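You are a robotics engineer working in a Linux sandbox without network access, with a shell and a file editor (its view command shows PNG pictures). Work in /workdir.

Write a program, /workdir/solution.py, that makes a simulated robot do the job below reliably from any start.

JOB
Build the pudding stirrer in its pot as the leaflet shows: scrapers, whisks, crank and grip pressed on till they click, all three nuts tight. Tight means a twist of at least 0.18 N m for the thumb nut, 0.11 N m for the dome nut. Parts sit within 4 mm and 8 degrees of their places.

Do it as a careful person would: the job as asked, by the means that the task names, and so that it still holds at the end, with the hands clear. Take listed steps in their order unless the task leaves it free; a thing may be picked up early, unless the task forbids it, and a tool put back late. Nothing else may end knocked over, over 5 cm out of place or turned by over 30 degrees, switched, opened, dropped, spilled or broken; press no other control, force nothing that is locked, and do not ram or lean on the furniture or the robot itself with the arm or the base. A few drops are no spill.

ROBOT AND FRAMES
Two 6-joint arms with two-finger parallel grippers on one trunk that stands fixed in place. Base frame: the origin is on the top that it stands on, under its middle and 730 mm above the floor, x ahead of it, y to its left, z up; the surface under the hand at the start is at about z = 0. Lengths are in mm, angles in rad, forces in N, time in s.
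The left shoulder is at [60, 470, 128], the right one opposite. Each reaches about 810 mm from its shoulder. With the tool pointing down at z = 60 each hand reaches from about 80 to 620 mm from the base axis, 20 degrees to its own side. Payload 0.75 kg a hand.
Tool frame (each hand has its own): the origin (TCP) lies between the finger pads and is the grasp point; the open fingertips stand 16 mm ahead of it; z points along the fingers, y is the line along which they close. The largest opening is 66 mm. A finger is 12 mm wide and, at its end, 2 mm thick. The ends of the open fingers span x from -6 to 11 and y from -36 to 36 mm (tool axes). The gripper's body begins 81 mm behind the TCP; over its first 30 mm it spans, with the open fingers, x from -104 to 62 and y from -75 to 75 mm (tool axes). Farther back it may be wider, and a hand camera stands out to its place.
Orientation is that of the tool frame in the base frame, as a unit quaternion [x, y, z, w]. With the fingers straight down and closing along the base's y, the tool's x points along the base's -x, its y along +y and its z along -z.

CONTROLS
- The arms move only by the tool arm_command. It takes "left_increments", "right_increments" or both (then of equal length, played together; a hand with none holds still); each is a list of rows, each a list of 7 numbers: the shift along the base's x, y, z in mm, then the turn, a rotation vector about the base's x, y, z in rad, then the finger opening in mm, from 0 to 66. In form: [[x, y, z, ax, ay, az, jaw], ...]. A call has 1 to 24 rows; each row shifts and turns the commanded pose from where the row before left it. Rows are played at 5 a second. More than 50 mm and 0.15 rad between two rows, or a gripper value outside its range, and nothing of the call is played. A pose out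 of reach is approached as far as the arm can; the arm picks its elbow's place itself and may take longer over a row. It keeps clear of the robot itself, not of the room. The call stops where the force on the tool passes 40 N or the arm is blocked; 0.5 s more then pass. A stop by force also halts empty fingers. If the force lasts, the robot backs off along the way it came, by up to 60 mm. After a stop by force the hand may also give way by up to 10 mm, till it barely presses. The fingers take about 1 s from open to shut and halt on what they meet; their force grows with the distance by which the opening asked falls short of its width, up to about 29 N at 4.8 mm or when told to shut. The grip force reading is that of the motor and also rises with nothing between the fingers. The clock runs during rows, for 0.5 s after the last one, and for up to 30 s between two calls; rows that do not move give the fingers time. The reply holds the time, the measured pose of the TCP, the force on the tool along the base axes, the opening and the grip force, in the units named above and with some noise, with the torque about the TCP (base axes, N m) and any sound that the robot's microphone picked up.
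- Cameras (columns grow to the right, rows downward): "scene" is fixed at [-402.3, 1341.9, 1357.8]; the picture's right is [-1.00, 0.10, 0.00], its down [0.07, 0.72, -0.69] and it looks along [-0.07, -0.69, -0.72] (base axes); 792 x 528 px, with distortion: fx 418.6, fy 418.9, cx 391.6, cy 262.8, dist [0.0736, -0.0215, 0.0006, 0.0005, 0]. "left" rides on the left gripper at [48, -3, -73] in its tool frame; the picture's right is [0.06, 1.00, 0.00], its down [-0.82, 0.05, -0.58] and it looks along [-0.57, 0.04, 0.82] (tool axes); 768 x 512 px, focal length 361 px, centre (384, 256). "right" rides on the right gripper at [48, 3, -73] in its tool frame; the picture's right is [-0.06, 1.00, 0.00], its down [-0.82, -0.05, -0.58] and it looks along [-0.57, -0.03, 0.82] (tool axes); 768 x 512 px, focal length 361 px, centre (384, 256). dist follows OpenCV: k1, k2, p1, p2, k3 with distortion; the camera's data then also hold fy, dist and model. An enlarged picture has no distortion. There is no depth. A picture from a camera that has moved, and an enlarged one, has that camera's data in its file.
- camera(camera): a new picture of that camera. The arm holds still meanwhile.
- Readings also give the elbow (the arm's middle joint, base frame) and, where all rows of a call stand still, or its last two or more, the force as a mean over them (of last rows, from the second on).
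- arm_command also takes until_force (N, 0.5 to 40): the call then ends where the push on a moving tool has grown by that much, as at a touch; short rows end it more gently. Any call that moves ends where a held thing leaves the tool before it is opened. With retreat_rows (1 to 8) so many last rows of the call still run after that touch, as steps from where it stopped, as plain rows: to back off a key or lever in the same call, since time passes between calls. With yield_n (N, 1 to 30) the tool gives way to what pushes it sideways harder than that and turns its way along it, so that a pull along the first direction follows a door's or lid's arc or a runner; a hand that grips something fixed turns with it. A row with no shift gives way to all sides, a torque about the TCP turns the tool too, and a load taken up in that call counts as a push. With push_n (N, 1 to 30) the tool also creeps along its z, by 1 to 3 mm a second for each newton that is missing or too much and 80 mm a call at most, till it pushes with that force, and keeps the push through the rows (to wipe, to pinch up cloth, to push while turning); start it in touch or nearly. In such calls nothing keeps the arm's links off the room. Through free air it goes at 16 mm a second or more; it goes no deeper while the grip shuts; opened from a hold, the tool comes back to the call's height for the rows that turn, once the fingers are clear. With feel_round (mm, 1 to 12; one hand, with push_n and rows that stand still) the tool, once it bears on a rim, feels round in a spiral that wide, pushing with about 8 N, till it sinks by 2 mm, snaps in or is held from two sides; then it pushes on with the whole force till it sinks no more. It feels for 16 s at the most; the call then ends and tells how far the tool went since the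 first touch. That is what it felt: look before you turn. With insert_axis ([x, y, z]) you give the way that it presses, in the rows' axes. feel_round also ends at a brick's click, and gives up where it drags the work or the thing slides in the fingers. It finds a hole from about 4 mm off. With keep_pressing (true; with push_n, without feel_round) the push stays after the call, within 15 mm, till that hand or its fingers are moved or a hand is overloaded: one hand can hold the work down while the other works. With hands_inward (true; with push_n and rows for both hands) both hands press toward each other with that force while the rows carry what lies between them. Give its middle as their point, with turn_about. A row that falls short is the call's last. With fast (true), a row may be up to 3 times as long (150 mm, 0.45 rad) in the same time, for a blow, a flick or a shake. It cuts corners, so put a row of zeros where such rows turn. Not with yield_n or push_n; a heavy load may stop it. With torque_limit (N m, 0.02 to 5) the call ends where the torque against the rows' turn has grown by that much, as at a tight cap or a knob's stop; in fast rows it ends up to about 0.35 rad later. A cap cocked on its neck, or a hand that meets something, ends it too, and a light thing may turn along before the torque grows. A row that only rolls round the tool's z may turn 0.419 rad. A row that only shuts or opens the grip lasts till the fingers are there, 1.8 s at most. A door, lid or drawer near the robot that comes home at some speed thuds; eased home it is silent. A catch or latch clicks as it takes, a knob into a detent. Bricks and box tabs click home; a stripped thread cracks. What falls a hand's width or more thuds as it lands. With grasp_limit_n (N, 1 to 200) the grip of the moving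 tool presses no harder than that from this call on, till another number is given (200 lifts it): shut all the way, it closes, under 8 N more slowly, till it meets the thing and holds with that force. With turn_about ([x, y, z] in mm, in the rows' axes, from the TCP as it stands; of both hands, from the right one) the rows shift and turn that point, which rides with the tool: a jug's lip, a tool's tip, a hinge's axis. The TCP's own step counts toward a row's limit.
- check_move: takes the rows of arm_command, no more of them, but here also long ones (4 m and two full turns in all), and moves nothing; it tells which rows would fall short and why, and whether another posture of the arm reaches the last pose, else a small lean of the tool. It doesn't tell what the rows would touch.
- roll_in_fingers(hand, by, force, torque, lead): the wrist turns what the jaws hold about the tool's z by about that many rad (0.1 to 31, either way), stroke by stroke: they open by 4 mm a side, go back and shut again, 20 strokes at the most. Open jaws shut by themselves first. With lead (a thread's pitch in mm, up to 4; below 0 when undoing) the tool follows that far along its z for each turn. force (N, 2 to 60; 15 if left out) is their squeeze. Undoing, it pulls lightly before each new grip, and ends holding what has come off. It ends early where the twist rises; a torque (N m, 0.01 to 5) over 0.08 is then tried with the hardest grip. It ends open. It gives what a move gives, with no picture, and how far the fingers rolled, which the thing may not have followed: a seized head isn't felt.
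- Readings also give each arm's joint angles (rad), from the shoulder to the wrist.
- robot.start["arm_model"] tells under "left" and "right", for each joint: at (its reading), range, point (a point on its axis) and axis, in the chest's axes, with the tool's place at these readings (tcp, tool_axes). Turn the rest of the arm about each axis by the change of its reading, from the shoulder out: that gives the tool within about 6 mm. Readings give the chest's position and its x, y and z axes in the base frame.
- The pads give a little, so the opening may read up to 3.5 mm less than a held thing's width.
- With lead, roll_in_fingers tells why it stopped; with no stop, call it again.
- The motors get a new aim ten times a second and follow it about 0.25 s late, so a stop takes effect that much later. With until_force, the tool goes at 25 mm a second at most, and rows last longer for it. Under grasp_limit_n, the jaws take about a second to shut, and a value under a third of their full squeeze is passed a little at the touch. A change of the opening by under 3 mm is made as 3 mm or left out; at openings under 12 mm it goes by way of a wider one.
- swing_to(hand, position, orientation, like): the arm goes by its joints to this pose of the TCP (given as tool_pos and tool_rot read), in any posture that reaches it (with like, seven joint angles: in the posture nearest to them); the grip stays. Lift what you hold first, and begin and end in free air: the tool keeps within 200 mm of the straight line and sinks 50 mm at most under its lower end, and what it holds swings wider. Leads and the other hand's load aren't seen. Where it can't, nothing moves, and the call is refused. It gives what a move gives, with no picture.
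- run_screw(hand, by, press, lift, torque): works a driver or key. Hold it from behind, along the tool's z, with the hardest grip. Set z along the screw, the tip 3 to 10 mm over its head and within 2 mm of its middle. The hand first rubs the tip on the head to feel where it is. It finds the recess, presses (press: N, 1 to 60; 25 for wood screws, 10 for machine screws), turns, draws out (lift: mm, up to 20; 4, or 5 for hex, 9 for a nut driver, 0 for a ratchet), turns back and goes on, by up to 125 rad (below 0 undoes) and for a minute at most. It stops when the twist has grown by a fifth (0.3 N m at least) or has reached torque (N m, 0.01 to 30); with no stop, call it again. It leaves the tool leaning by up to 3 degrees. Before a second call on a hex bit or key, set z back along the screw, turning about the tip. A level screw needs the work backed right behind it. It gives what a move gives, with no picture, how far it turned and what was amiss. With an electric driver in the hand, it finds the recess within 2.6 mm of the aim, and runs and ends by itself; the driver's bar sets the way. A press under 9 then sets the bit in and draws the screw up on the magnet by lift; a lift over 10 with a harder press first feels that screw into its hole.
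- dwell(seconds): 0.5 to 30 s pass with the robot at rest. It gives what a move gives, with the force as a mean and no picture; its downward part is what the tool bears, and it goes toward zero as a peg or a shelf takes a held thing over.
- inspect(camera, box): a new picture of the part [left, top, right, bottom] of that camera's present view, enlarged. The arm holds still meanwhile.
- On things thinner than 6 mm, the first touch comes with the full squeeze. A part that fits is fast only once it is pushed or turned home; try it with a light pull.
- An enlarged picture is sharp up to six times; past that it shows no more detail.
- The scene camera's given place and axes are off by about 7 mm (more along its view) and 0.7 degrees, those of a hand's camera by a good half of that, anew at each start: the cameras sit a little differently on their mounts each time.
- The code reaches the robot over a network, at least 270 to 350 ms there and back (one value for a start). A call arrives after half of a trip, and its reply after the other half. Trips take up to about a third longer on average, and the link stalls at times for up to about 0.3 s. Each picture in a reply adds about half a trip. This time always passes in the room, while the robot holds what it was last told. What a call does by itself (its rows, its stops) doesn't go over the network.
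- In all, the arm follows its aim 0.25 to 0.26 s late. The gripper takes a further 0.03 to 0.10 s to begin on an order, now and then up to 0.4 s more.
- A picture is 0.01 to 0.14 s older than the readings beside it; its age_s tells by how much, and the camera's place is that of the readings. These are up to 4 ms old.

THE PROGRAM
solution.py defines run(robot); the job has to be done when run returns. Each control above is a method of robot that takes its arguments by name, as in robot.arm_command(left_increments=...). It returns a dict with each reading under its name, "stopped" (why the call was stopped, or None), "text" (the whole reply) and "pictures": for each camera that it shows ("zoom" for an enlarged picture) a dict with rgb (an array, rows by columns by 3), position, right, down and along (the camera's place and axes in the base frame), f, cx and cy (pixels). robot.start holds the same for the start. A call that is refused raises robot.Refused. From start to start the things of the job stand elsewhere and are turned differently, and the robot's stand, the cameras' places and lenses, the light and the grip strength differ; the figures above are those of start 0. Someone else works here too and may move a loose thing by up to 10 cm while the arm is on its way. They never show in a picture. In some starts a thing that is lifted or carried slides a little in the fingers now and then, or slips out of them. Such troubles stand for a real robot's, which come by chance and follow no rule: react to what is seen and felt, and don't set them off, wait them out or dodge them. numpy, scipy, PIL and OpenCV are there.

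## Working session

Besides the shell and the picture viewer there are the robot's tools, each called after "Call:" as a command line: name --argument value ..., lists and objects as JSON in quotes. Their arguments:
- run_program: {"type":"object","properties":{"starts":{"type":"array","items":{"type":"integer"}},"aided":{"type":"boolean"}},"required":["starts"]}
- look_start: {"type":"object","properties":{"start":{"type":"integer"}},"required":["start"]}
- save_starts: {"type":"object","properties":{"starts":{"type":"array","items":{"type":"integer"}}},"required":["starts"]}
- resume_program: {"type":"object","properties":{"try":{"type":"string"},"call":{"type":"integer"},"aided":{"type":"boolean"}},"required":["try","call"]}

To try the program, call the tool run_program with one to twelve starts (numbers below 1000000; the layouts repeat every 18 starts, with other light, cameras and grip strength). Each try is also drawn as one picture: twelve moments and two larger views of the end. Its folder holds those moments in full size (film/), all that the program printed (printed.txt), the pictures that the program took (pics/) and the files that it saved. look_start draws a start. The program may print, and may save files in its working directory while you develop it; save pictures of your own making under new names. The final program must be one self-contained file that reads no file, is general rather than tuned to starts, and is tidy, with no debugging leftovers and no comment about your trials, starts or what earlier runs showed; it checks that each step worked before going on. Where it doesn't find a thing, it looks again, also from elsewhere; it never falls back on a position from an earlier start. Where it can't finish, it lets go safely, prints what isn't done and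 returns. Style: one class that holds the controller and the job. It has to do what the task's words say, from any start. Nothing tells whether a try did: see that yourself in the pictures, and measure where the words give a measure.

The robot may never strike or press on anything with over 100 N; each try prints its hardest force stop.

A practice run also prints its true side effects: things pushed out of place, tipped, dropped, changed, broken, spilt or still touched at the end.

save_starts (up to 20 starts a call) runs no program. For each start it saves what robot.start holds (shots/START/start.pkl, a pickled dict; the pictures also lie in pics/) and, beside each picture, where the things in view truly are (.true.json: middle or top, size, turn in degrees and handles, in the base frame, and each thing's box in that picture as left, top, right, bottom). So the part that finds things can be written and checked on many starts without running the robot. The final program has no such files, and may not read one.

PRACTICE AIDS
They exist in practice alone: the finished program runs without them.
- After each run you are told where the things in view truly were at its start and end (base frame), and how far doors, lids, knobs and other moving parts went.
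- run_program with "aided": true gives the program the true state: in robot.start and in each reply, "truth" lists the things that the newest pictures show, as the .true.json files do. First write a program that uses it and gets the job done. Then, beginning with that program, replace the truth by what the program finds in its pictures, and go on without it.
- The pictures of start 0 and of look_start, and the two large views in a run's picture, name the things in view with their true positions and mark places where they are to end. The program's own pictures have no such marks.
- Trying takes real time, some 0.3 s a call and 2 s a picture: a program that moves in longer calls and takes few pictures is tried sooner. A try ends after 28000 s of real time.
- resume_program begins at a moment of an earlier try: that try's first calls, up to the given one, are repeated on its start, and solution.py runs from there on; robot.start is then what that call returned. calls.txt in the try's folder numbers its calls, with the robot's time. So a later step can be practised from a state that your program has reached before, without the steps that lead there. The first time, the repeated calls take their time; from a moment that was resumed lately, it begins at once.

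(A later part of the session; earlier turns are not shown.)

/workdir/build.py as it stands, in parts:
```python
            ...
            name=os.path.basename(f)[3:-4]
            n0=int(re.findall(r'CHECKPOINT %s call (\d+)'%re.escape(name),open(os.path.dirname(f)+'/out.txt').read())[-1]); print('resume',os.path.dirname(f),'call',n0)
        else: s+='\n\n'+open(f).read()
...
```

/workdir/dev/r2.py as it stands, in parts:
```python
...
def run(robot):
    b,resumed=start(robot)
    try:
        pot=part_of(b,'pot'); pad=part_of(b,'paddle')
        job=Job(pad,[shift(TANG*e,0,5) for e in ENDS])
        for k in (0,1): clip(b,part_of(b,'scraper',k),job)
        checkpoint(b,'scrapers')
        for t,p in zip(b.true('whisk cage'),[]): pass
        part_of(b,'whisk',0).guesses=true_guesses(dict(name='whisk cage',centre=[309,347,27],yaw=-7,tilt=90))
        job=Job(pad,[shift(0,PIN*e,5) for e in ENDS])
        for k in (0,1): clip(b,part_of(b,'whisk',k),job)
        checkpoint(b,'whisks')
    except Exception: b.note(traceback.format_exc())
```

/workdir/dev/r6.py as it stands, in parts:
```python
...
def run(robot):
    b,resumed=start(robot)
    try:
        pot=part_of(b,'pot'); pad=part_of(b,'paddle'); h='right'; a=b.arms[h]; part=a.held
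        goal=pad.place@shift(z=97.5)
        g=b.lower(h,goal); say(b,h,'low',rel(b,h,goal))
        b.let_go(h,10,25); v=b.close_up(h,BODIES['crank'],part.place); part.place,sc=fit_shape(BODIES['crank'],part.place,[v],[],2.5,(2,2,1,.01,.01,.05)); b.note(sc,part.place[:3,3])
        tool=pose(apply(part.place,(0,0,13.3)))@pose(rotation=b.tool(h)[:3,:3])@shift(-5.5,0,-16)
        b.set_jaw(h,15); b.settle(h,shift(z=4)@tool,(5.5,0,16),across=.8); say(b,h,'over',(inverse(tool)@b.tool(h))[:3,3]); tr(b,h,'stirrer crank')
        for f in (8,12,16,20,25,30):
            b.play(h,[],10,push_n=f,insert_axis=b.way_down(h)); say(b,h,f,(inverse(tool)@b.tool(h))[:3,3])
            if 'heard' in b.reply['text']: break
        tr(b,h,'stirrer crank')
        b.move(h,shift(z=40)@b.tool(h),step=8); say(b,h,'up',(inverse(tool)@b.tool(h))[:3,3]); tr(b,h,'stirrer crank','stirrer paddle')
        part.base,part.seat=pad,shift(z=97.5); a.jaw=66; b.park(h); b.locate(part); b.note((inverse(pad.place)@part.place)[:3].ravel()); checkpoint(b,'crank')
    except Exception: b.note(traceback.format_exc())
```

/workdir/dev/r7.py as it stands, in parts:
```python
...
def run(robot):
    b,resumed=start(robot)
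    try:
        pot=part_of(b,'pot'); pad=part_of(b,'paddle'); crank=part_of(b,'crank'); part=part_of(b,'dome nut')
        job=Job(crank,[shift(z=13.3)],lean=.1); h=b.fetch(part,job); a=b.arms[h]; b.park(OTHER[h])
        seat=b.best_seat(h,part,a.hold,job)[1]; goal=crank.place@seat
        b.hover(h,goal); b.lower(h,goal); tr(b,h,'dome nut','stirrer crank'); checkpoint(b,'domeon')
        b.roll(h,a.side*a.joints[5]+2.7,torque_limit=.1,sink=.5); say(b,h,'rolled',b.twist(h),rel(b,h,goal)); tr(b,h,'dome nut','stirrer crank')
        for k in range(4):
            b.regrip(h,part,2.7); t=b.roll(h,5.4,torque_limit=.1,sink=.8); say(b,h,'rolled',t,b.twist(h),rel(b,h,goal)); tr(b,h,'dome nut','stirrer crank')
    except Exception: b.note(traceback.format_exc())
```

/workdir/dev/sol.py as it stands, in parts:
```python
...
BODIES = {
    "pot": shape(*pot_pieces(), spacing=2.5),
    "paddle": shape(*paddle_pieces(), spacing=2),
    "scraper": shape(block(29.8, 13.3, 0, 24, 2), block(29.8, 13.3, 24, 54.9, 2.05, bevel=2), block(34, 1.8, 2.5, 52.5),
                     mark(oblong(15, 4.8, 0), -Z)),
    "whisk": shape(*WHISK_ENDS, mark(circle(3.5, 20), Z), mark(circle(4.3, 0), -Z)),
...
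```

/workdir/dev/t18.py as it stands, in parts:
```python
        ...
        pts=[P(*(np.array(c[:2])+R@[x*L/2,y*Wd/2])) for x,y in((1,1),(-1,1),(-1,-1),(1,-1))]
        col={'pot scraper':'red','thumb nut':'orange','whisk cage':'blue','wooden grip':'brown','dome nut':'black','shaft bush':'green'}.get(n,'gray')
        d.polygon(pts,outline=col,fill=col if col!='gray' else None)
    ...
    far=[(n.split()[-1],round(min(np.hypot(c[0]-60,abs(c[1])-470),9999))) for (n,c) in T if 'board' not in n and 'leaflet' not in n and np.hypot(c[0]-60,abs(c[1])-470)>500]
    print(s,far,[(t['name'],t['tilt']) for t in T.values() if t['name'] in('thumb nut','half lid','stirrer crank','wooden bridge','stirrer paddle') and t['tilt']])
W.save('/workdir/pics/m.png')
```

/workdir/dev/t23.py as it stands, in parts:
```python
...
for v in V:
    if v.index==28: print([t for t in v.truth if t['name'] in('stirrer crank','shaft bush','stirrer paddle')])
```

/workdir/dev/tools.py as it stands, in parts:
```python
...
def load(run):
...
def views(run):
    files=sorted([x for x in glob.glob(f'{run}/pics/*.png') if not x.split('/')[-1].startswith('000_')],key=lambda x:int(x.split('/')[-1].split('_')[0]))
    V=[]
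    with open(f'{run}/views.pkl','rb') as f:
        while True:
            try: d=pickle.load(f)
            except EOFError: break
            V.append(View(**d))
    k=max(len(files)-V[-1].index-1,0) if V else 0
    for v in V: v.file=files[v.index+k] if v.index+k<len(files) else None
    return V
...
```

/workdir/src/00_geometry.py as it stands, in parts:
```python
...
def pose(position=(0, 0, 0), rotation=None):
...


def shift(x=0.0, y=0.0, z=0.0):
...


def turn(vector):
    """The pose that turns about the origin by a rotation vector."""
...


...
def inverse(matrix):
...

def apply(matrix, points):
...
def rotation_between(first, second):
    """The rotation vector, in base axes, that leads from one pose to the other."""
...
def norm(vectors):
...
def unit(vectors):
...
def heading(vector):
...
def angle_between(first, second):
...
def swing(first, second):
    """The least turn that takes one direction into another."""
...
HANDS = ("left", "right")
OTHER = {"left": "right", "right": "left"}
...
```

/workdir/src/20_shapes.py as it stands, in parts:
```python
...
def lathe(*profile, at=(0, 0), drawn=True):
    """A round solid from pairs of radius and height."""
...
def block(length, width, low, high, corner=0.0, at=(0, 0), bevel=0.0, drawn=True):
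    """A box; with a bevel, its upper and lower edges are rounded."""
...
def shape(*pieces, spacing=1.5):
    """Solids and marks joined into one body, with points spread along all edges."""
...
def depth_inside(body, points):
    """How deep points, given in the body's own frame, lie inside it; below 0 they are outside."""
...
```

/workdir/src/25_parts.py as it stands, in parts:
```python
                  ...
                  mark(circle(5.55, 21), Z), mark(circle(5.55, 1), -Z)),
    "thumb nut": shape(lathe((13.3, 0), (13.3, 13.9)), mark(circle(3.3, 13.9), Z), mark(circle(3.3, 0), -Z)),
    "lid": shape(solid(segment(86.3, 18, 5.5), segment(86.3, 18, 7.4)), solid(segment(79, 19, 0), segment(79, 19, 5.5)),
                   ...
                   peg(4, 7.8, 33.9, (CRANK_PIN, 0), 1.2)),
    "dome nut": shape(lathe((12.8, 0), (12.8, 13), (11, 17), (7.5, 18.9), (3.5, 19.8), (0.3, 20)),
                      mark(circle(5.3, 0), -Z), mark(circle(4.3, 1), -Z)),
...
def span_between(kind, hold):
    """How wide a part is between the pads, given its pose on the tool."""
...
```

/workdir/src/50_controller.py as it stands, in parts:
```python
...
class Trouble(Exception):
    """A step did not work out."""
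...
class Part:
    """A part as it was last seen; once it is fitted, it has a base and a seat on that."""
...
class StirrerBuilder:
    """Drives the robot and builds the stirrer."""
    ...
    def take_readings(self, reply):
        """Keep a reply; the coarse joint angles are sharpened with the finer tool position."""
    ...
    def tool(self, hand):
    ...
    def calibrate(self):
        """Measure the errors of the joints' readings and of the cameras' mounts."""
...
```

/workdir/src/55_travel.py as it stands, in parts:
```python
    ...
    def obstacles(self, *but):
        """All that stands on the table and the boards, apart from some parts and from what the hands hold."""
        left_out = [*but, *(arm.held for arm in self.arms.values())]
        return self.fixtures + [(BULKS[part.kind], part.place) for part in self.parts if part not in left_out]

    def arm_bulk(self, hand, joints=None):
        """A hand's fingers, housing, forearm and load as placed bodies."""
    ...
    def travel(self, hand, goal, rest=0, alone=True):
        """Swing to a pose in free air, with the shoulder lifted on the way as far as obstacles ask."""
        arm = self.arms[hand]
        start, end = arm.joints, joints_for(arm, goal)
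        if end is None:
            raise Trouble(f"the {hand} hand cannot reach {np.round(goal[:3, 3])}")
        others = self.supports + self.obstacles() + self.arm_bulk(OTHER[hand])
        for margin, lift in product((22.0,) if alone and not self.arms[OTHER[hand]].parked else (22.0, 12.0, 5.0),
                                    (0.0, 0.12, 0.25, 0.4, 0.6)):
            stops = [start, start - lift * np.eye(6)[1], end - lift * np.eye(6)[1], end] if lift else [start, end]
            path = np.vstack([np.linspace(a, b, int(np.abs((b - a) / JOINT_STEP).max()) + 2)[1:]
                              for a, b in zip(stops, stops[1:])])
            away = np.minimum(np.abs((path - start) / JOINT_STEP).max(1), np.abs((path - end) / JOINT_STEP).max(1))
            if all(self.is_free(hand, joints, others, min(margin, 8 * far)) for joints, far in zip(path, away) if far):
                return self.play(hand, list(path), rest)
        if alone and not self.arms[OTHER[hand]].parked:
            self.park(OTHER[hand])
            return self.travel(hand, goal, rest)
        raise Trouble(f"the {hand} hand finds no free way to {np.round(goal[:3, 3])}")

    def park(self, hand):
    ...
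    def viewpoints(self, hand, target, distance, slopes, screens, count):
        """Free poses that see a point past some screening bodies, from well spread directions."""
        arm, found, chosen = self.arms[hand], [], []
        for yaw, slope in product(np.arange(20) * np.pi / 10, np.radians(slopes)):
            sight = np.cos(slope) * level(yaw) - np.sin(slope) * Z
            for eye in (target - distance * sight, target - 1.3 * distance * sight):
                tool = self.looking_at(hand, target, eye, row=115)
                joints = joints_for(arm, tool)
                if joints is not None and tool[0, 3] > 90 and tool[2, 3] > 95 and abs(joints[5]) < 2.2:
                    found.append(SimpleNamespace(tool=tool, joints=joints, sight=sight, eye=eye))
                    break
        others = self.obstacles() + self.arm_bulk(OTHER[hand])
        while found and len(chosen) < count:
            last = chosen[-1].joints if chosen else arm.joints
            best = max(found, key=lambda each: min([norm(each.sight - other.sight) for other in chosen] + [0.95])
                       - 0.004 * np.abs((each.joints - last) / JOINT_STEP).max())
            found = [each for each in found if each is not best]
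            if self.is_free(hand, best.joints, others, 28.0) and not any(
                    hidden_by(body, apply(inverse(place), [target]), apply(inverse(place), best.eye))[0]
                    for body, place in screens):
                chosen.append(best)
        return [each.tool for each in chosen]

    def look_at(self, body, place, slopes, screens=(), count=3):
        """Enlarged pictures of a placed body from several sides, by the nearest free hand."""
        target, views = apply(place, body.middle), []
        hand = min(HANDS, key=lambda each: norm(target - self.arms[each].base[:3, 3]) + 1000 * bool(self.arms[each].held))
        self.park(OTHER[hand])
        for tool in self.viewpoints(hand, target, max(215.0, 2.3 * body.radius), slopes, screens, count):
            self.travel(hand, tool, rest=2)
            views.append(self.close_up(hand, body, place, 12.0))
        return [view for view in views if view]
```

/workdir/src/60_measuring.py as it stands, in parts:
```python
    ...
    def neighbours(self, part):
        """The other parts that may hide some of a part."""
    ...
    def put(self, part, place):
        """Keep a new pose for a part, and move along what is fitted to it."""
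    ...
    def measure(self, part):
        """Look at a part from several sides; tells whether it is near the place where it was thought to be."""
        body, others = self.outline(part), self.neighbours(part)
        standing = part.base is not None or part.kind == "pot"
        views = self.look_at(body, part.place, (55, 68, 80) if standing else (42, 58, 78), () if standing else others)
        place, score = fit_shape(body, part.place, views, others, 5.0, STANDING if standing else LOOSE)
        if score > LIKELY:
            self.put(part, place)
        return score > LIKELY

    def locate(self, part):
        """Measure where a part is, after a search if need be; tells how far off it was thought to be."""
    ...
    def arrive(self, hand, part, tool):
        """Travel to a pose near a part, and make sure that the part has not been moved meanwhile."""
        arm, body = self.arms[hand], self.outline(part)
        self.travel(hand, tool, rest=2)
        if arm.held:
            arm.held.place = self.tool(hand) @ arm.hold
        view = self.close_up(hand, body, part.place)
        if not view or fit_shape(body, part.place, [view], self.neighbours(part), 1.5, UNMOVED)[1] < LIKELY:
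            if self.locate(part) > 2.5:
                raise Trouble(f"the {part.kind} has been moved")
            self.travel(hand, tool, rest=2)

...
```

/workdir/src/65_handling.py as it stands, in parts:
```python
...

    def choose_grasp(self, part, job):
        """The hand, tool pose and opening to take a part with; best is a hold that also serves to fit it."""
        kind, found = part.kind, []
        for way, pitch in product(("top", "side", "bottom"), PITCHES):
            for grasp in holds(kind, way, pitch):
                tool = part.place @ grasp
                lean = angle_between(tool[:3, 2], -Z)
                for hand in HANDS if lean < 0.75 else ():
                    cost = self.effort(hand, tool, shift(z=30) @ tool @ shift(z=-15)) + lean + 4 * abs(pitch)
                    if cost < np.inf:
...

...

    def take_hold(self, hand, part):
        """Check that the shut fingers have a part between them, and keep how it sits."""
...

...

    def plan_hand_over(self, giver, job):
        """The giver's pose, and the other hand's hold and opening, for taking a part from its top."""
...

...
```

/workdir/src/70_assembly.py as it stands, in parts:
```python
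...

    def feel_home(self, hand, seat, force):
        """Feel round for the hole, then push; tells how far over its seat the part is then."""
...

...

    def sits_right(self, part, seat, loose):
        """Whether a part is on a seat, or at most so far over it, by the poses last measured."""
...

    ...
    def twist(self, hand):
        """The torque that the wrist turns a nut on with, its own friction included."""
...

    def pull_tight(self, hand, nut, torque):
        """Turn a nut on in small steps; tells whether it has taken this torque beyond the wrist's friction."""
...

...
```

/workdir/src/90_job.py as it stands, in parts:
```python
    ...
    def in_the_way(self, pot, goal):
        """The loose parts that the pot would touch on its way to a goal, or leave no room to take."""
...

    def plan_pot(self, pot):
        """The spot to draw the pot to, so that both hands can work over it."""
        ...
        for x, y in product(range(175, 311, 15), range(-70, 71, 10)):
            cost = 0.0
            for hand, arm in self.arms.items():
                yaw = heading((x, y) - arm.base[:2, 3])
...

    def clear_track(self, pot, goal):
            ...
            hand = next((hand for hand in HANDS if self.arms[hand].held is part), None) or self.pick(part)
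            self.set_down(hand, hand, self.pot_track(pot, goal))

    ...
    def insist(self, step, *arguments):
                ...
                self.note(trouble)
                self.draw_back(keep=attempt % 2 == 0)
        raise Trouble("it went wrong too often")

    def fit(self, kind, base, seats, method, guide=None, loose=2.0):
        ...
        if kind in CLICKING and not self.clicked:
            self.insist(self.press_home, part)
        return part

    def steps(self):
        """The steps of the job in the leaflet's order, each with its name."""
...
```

```bash
cd /workdir && python3 - <<'E'
def sub(f,a,b,n=1):
    s=open(f).read(); assert s.count(a)>=1,(f,a); open(f,'w').write(s.replace(a,b) if n==0 else s.replace(a,b,n))
sub('src/60_measuring.py','''        standing = part.base is not None or part.kind == "pot"
        views = self.look_at(body, part.place, (55, 68, 80) if standing else (42, 58, 78), () if standing else others)
        place, score = fit_shape(body, part.place, views, others, 5.0, STANDING if standing else LOOSE)
''','''        in_pot = norm((part.place - self.the("pot").place)[:2, 3]) < 70 and part.place[2, 3] < 60
        views = self.look_at(body, part.place, (55, 68, 80) if in_pot else (42, 58, 78), () if in_pot else others)
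        place, score = fit_shape(body, part.place, views, others, 5.0, STANDING if part.base or part.kind == "pot" else LOOSE)
''')
sub('src/60_measuring.py','self.locate(part) > 2.5','self.locate(part) > 1.5')
sub('src/55_travel.py','''        others = self.obstacles() + self.arm_bulk(OTHER[hand])
        while found''','''        others = self.obstacles() + self.arm_bulk(OTHER[hand])
        screens = [(body, place) for body, place in screens if depth_inside(body, apply(inverse(place), [target])) < -12]
        while found''')
E
cat > dev/devlog.py <<'E'
import pickle, time, sys, traceback, base64, zlib
np.set_printoptions(precision=2,suppress=True,linewidth=200)
class Log:
    def __init__(s,robot):
        s._r=robot; s.start=robot.start; s.Refused=robot.Refused; s._f=open('log.pkl','wb'); s.tag=''; s.n=0; s.npic=0; s.T={}; s.truth=None; s._put('start',{},robot.start)
    def _put(s,n,kw,r):
        q={k:v for k,v in r.items() if k!='pictures'}
        q['pictures']={c:{a:b for a,b in p.items() if a!='rgb'} for c,p in r.get('pictures',{}).items()}
        if r.get('truth'): s.truth=r['truth']
        if n!='start': s.npic+=len(q['pictures'])
        pickle.dump((n,kw,q,s.tag),s._f); s._f.flush()
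    def __getattr__(s,n):
        def call(**kw):
            r=getattr(s._r,n)(**kw); s.n+=1; s._put(n,kw,r); return r
        return call
def brief(x):
    if isinstance(x,Part): return x.kind
    if isinstance(x,np.ndarray) and x.shape==(4,4): return 'T'+str(np.round(x[:3,3],1)).replace('  ',' ')
    if isinstance(x,(float,np.floating)): return '%.2f'%x
    if isinstance(x,(str,int,bool,np.bool_)) or x is None: return str(x)
    if isinstance(x,np.ndarray) and x.size<7: return str(x)
    if isinstance(x,tuple) and len(x)<5: return '('+','.join(map(brief,x))+')'
    return '.'
def traced(name,extra=None):
    def f(s,*a,**k):
        t=time.time(); r=getattr(StirrerBuilder,name)(s,*a,**k)
        s.note('  '+name,*map(brief,a),'->',brief(r),extra(s,a,r) if extra else '','%.0fs'%(time.time()-t) if time.time()-t>8 else '')
        return r
    return f
def heard(s): return [l[:75] for l in s.reply['text'].splitlines() if l.startswith(('the','heard','stopped'))]
def relpos(s,a,r): return f"{(s.tool(a[0])@s.arms[a[0]].hold-a[1])[:3,3]} {heard(s)}"
def lean(T): return '%.0f'%np.degrees(angle_between(T[:3,2],-Z))
_fit=fit_shape; DEV=None
def fit_shape(body,place,views,others=(),reach=3.0,play=LOOSE,axes=None):
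    p,sc=_fit(body,place,views,others,reach,play,axes)
    if DEV and DEV.verbose:
        k=[n for n,b in BODIES.items() if b is body] or ['group']; A=np.eye(3) if axes is None else axes[:3,:3]
        DEV.note('    fit',k[0],[v.index for v in views],'%.2f'%sc,'at',p[:3,3],'d',(apply(p,body.middle)-apply(place,body.middle))@A,'r',np.round(np.degrees(rotation_between(place,p)@A),1),'tilt %.1f yaw %.1f'%(np.degrees(angle_between(p[:3,2],Z)),np.degrees(heading(p[:3,0]))))
    return p,sc
class Dev(StirrerBuilder):
    verbose=True
    def __init__(s,robot):
        global DEV
        s._v=open('views.pkl','wb'); s._out=open('out.txt','w'); DEV=s; s.n0=0
        log=Log(robot)
        if globals().get('BLOB'): log.start=dict(log.start,pictures={h:dict(position=[0,0,0],right=[1,0,0],down=[0,1,0],along=[0,0,1]) for h in HANDS})
        super().__init__(log)
    def photograph(s,hand,box=None):
        v=super().photograph(hand,box); v.index=s.robot.npic-1; v.call=s.robot.n; v.tag=s.robot.tag
        pickle.dump({**{k:x for k,x in vars(v).items() if k not in('rgb','fingers')},'grips':[(round(a.width),f[1]) for a,f in zip(s.arms.values(),v.fingers)],'truth':s.robot.truth},s._v); s._v.flush()
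        return v
    def note(s,*text):
        if isinstance(text[0],Exception): text=('TROUBLE',*text,[f.name for f in traceback.extract_tb(text[0].__traceback__) if f.name!='f'][1:])
        print(f"[{s.robot.n+s.n0} {s.reply['clock']:.0f}s]",*text,file=s._out,flush=True)
    choose_grasp=traced('choose_grasp',lambda s,a,r:'lean '+lean(r[1]))
    take_hold=traced('take_hold',lambda s,a,r:f'w {s.arms[a[0]].width} span {span_between(a[1].kind,s.arms[a[0]].hold):.1f}')
    settle=traced('settle'); lower=traced('lower',relpos); feel_home=traced('feel_home',relpos)
    plan_hand_over=traced('plan_hand_over'); set_down=traced('set_down'); fetch=traced('fetch',lambda s,a,r:'lean '+lean(s.arms[r[0]].hold))
    sits_right=traced('sits_right',lambda s,a,r:str((inverse(a[1])@a[0].place)[:3,3])); press_home=traced('press_home'); plan_pot=traced('plan_pot')
    pull_tight=traced('pull_tight'); draw_back=traced('draw_back')
    def roll(s,hand,angle,*a,**k):
        r=super().roll(hand,angle,*a,**k)
        if angle>0: s.note('  roll',hand,'%.2f'%angle,r,'tw %.2f j6 %.2f'%(s.twist(hand),s.arms[hand].joints[5]),s.tool(hand)[:3,3],heard(s))
        return r
    def true(s,name):
        return [t for t in s.robot.truth or [] if NAMES.get(t['name'])==name]
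    def dump_cal(s):
        for h,a in s.arms.items():
            s.note(h,'off',np.degrees(a.offset),'mount',a.mount[:3,3],np.degrees(rotation_between(a.given_mount,a.mount)),'base',a.base[:3,3],np.degrees(rotation_between(np.eye(4),a.base)))
NAMES={'stirring pot':'pot','stirrer paddle':'paddle','half lid':'lid','wooden bridge':'bridge','shaft bush':'bush','pot scraper':'scraper','whisk cage':'whisk','thumb nut':'thumb nut','stirrer crank':'crank','dome nut':'dome nut','wooden grip':'grip'}
def true_guesses(t):
    k=NAMES[t['name']]; b=BODIES[k]
    return [pose(t['centre'])@turn(np.radians(t['yaw'])*Z)@turn(np.radians(t['tilt']*sg)*X)@pose(-b.middle) for sg in ((1,-1) if 3<t['tilt']<177 else (1,))]
class Aided(Dev):
    """perception replaced by the truth"""
    def measure(s,part):
        G=getattr(part,'guesses',None); part.guesses=None
        if G and len(G)>1:
            body=BODIES[part.kind]; V=s.look_at(body,part.place,(42,58,78),s.neighbours(part))
            place,sc=max((fit_shape(body,g,V,s.neighbours(part),5.) for g in G),key=lambda r:r[1])
            if sc>LIKELY: s.put(part,place)
            return sc>LIKELY
        return super().measure(part)
    def search(s,part):
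        s.robot.camera(camera='scene'); T=s.true(part.kind); s.note('SEARCH',part.kind,[(t['centre'],t['yaw'],t['tilt']) for t in T])
        if not T: raise Trouble('not in truth')
        t=min(T,key=lambda t:norm(t['centre']-apply(part.place,BODIES[part.kind].middle)))
        part.guesses=true_guesses(t); s.put(part,part.guesses[0])
        if not s.measure(part): raise Trouble('not found '+part.kind)
    def survey(s):
        for t in s.robot.start['truth']:
            if t['name'] in NAMES: p=Part(NAMES[t['name']],true_guesses(t)[0]); p.guesses=true_guesses(t); s.parts.append(p)
        s.y0=s.the('paddle').place[1,3]-275; true_fixtures(s)
        pot=s.the('pot'); body=BODIES['pot']; V=s.look_at(body,pot.place,(55,68,80))
        p=fit_shape(body,pot.place,V,[],6.)[0]; T=pose(p[:3,3]*(1,1,0))@swing(p[:3,2],Z)@pose(-p[:3,3])
        for a in s.arms.values(): a.base=T@a.base
        pot.place=T@p
def true_fixtures(b):
    y0,plane=b.y0,b.plane
    b.supports=[(shape(block(2000,3000,-50,0),spacing=100),pose()),(shape(block(260,310,0,10),spacing=3),shift(363,y0+295)),(shape(block(280,310,0,10),spacing=3),shift(363,y0-305))]
    b.fixtures=[(shape(block(440,330,0,30),spacing=5),plane)]+[(shape(lathe((100,0),(100,25)),lathe((65,0),(65,150)),spacing=5),shift(*a.base[:2,3])) for a in b.arms.values()]+[(shape(lathe((52,0),(52,110)),lathe((25,0),(25,330),at=(-35,0)),spacing=5),shift(20,5))]
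def state(b):
    ix=lambda p:None if p is None else b.parts.index(p)
    return {'arms':{h:dict(vars(a),held=ix(a.held)) for h,a in b.arms.items()},'parts':[dict(vars(p),base=ix(p.base)) for p in b.parts],
        'extra':{k:v for k,v in vars(b).items() if k not in('arms','parts','robot','_v','_out','reply','fixtures','supports','n0')},
        'boards':[p for _,p in b.supports],'fixtures':[p for _,p in b.fixtures]}
def checkpoint(b,name):
    pickle.dump(state(b),open(f'ck_{name}.pkl','wb')); b.note('CHECKPOINT',name,'call',b.robot.n+b.n0)
def restore(b,st):
    b.parts=[Part(p['kind'],p['place']) for p in st['parts']]; ob=lambda i:None if i is None else b.parts[i]
    for q,p in zip(b.parts,st['parts']): vars(q).update(p,base=ob(p['base']))
    for h,a in st['arms'].items(): vars(b.arms[h]).update(a,held=ob(a['held']))
    vars(b).update(st['extra']); true_fixtures(b)
def start(robot,cls=None):
    b=(cls or Aided)(robot)
    if BLOB: restore(b,pickle.loads(zlib.decompress(base64.b64decode(BLOB)))); b.n0=N0; return b
    b.plane=b.calibrate(); b.dump_cal(); b.survey(); b.step=0; return b
def truth_report(b):
    b.robot.camera(camera='scene')
    b.note('TRUTH',[(NAMES[t['name']],*[int(c) for c in t['centre']],int(t['yaw']),t['tilt']) for t in b.robot.truth or [] if t['name'] in NAMES and t['centre'][2]>35 or 'pot' in t['name']])
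def run_steps(b,until=99):
    try:
        for k,(name,step) in enumerate(b.steps()):
            if k<b.step or k>until: continue
            checkpoint(b,f's{k}'); t=time.time(); b.note('=== STEP',k,name); step(); b.step=k+1; b.note('done %.0fs real'%(time.time()-t))
    except Exception: b.note(traceback.format_exc())
    for h in HANDS:
        try: b.park(h)
        except Trouble: pass
    truth_report(b)
E
cat > dev/full.py <<'E'
def run(robot):
    run_steps(start(robot))
E
cat > dev/off.py <<'E'
"""offline helper: builds a controller at a moment of a run without a robot"""
import sys,pickle,os,types
sys.path.insert(0,'/workdir/dev')
from tools import *
def module():
    m=types.ModuleType('sol'); sys.modules['sol']=m
    src=''.join(open(f).read() for f in sorted(glob.glob('/workdir/src/*.py')))+'\n\n'+open('/workdir/dev/devlog.py').read()
    open('/tmp/sol_off.py','w').write(src)
    exec(compile(src,'/tmp/sol_off.py','exec'),vars(m)); return m
class Fake:
    class Refused(Exception): pass
    def __init__(s,start): s.start=start
def at(run,ck,call=None,m=None):
    m=m or module(); L,_=load(run)
    b=m.StirrerBuilder(Fake(dict(L[0][2],pictures={h:dict(position=[0,0,0],right=[1,0,0],down=[0,1,0],along=[0,0,1]) for h in ('left','right')})))
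    m.restore(b,pickle.load(open(f'{run}/ck_{ck}.pkl','rb')))
    if call:
        r=[l[2] for l in L[:call+1] if 'left_joint angles' in l[2]][-1]; b.take_readings(r)
    b.note=lambda *t:print(*t)
    return b,m,L
def layout(m,s):
    """uncalibrated controller with the true parts of a saved start"""
    st=pickle.load(open(f'/workdir/shots/{s}/start.pkl','rb')); b=m.StirrerBuilder(Fake(st))
    T=json.load(open(f'/workdir/shots/{s}/pics/000_scene.true.json'))['things']
    b.parts=[m.Part(m.NAMES[t['name']],m.true_guesses(t)[0]) for t in T if t['name'] in m.NAMES]
    b.y0=b.the('paddle').place[1,3]-275
    n=np.array([.866,0,-.5]); a=m.unit(np.cross(n,m.Z)); b.plane=m.pose((637,b.y0,133),np.c_[a,np.cross(n,a),n]); m.true_fixtures(b)
    return b
E
cat > /tmp/t.py <<'E'
import sys,time; sys.path.insert(0,'/workdir/dev')
from off import *
m=module()
for s in range(18):
    b=layout(m,s); pot=b.the('pot'); t=time.time()
    try:
        g=b.plan_pot(pot); print(s,len(b.parts),pot.place[:2,3],'->',g[:2],[(p.kind,p.place[:2,3].round()) for p in b.in_the_way(pot,g)],'%.1fs'%(time.time()-t))
    except m.Trouble as e: print(s,e)
E
python3 /tmp/t.py
```

```text
0 15 [405. 119.] -> [175.  50.] [] 0.2s
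1 15 [365. 115.] -> [175.  50.] [] 0.2s
2 14 [365. -85.] -> [175. -30.] [('scraper', array([217.,  29.]))] 0.1s
3 15 [365. -35.] -> [175. -10.] [] 0.1s
4 15 [365.  15.] -> [175. -10.] [] 0.1s
5 15 [371. -86.] -> [175. -30.] [('scraper', array([246., 112.]))] 0.1s
6 14 [389. -81.] -> [175. -30.] [] 0.1s
7 15 [381. 106.] -> [175.  50.] [] 0.1s
8 15 [395. -81.] -> [175. -30.] [] 0.1s
9 14 [404.   8.] -> [175. -10.] [] 0.0s
10 15 [365. -35.] -> [175. -10.] [] 0.0s
11 15 [365. -85.] -> [175. -30.] [('thumb nut', array([187.,  46.]))] 0.1s
12 15 [376.   5.] -> [175. -10.] [] 0.0s
13 15 [405. 112.] -> [175.  50.] [] 0.1s
14 15 [365. 115.] -> [175.  50.] [] 0.1s
15 15 [365. 115.] -> [175.  50.] [] 0.1s
16 15 [377. 115.] -> [175.  50.] [] 0.1s
17 15 [406. 123.] -> [175.  50.] [] 0.2s
```

```bash
cd /workdir && sed -i 's/            cost = 0.0\n            for hand, arm/XX/' src/90_job.py && python3 - <<'E'
s=open('/workdir/src/90_job.py').read()
s=s.replace('''            cost = 0.0
            for hand, arm''','''            cost = -x / 80
            for hand, arm''')
open('/workdir/src/90_job.py','w').write(s)
E
python3 /tmp/t.py; python3 build.py dev/full.py
```

```text
0 15 [405. 119.] -> [175.  50.] [] 0.2s
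1 15 [365. 115.] -> [175.  50.] [] 0.2s
2 14 [365. -85.] -> [175. -30.] [('scraper', array([217.,  29.]))] 0.1s
3 15 [365. -35.] -> [220. -10.] [] 0.0s
4 15 [365.  15.] -> [220. -10.] [] 0.0s
5 15 [371. -86.] -> [175. -30.] [('scraper', array([246., 112.]))] 0.1s
6 14 [389. -81.] -> [175. -30.] [] 0.1s
7 15 [381. 106.] -> [175.  50.] [] 0.2s
8 15 [395. -81.] -> [175. -30.] [] 0.1s
9 14 [404.   8.] -> [220. -10.] [] 0.0s
10 15 [365. -35.] -> [220. -10.] [] 0.0s
11 15 [365. -85.] -> [175. -30.] [('thumb nut', array([187.,  46.]))] 0.1s
12 15 [376.   5.] -> [220. -10.] [] 0.0s
13 15 [405. 112.] -> [175.  50.] [] 0.2s
14 15 [365. 115.] -> [175.  50.] [] 0.2s
15 15 [365. 115.] -> [175.  50.] [] 0.2s
16 15 [377. 115.] -> [175.  50.] [] 0.2s
17 15 [406. 123.] -> [175.  50.] [] 0.2s
```

Call:
run_program --starts '[4]' --aided true

```text
start 4: the program ran to its end; ended at 950 s after 436 calls; force stops 0; side effects: none; picture: runs/032_start4/film.png
truly, at the start (base frame, mm): stirring pot middle [365.0, 15.0, 52.0], turned -90.0 degrees; stirrer paddle middle [435.0, 290.0, 71.0], turned -45.0 degrees; half lid middle [418.0, -277.0, 22.0], turned 1.0 degrees; half lid middle [409.0, -420.0, 22.0], turned -36.0 degrees; wooden bridge middle [363.0, -194.0, 24.0], turned 1.0 degrees; shaft bush middle [283.0, -473.0, 11.0], turned 106.0 degrees; pot scraper middle [257.0, 437.0, 17.0], turned -4.0 degrees; whisk cage middle [290.0, 349.0, 27.0], turned 33.0 degrees; thumb nut middle [330.0, 230.0, 17.0], turned -90.0 degrees; pot scraper middle [210.0, 171.0, 14.0], turned 178.0 degrees; whisk cage middle [314.0, 475.0, 17.0], turned 62.0 degrees; thumb nut middle [151.0, 200.0, 7.0], turned -124.0 degrees; stirrer crank middle [294.0, -292.0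, 27.0], turned -89.0 degrees; dome nut middle [173.0, -413.0, 10.0], turned -164.0 degrees; wooden grip middle [115.0, -254.0, 12.0], turned -160.0 degrees; bridge board middle [364.0, -294.0, 9.0], turned -89.0 degrees
truly, at the end (base frame, mm): stirring pot middle [200.0, -12.0, 52.0], turned -88.0 degrees; stirrer paddle middle [200.0, -11.0, 66.0], turned -85.0 degrees; half lid middle [418.0, -277.0, 22.0], turned 1.0 degrees; half lid middle [409.0, -420.0, 22.0], turned -36.0 degrees; wooden bridge middle [363.0, -194.0, 24.0], turned 1.0 degrees; shaft bush middle [283.0, -473.0, 11.0], turned 106.0 degrees; pot scraper middle [206.0, -71.0, 38.0], turned 95.0 degrees; whisk cage middle [246.0, -7.0, 41.0], turned 22.0 degrees; thumb nut middle [330.0, 230.0, 17.0], turned -90.0 degrees; whisk cage middle [314.0, 475.0, 17.0], turned 62.0 degrees; thumb nut middle [151.0, 200.0, 7.0], turned -124.0 degrees; stirrer crank middle [294.0, -292.0, 27.0], turned -89.0 degrees; dome nut middle [173.0, -413.0, 10.0], turned -164.0 degrees; wooden grip middle [115.0, -254.0, 12.0], turned -160.0 degrees; paddle board middle [365.0, 310.0, 5.0], turned -90.0 degrees; bridge board middle [364.0, -294.0, 9.0], turned -89.0 degrees
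```

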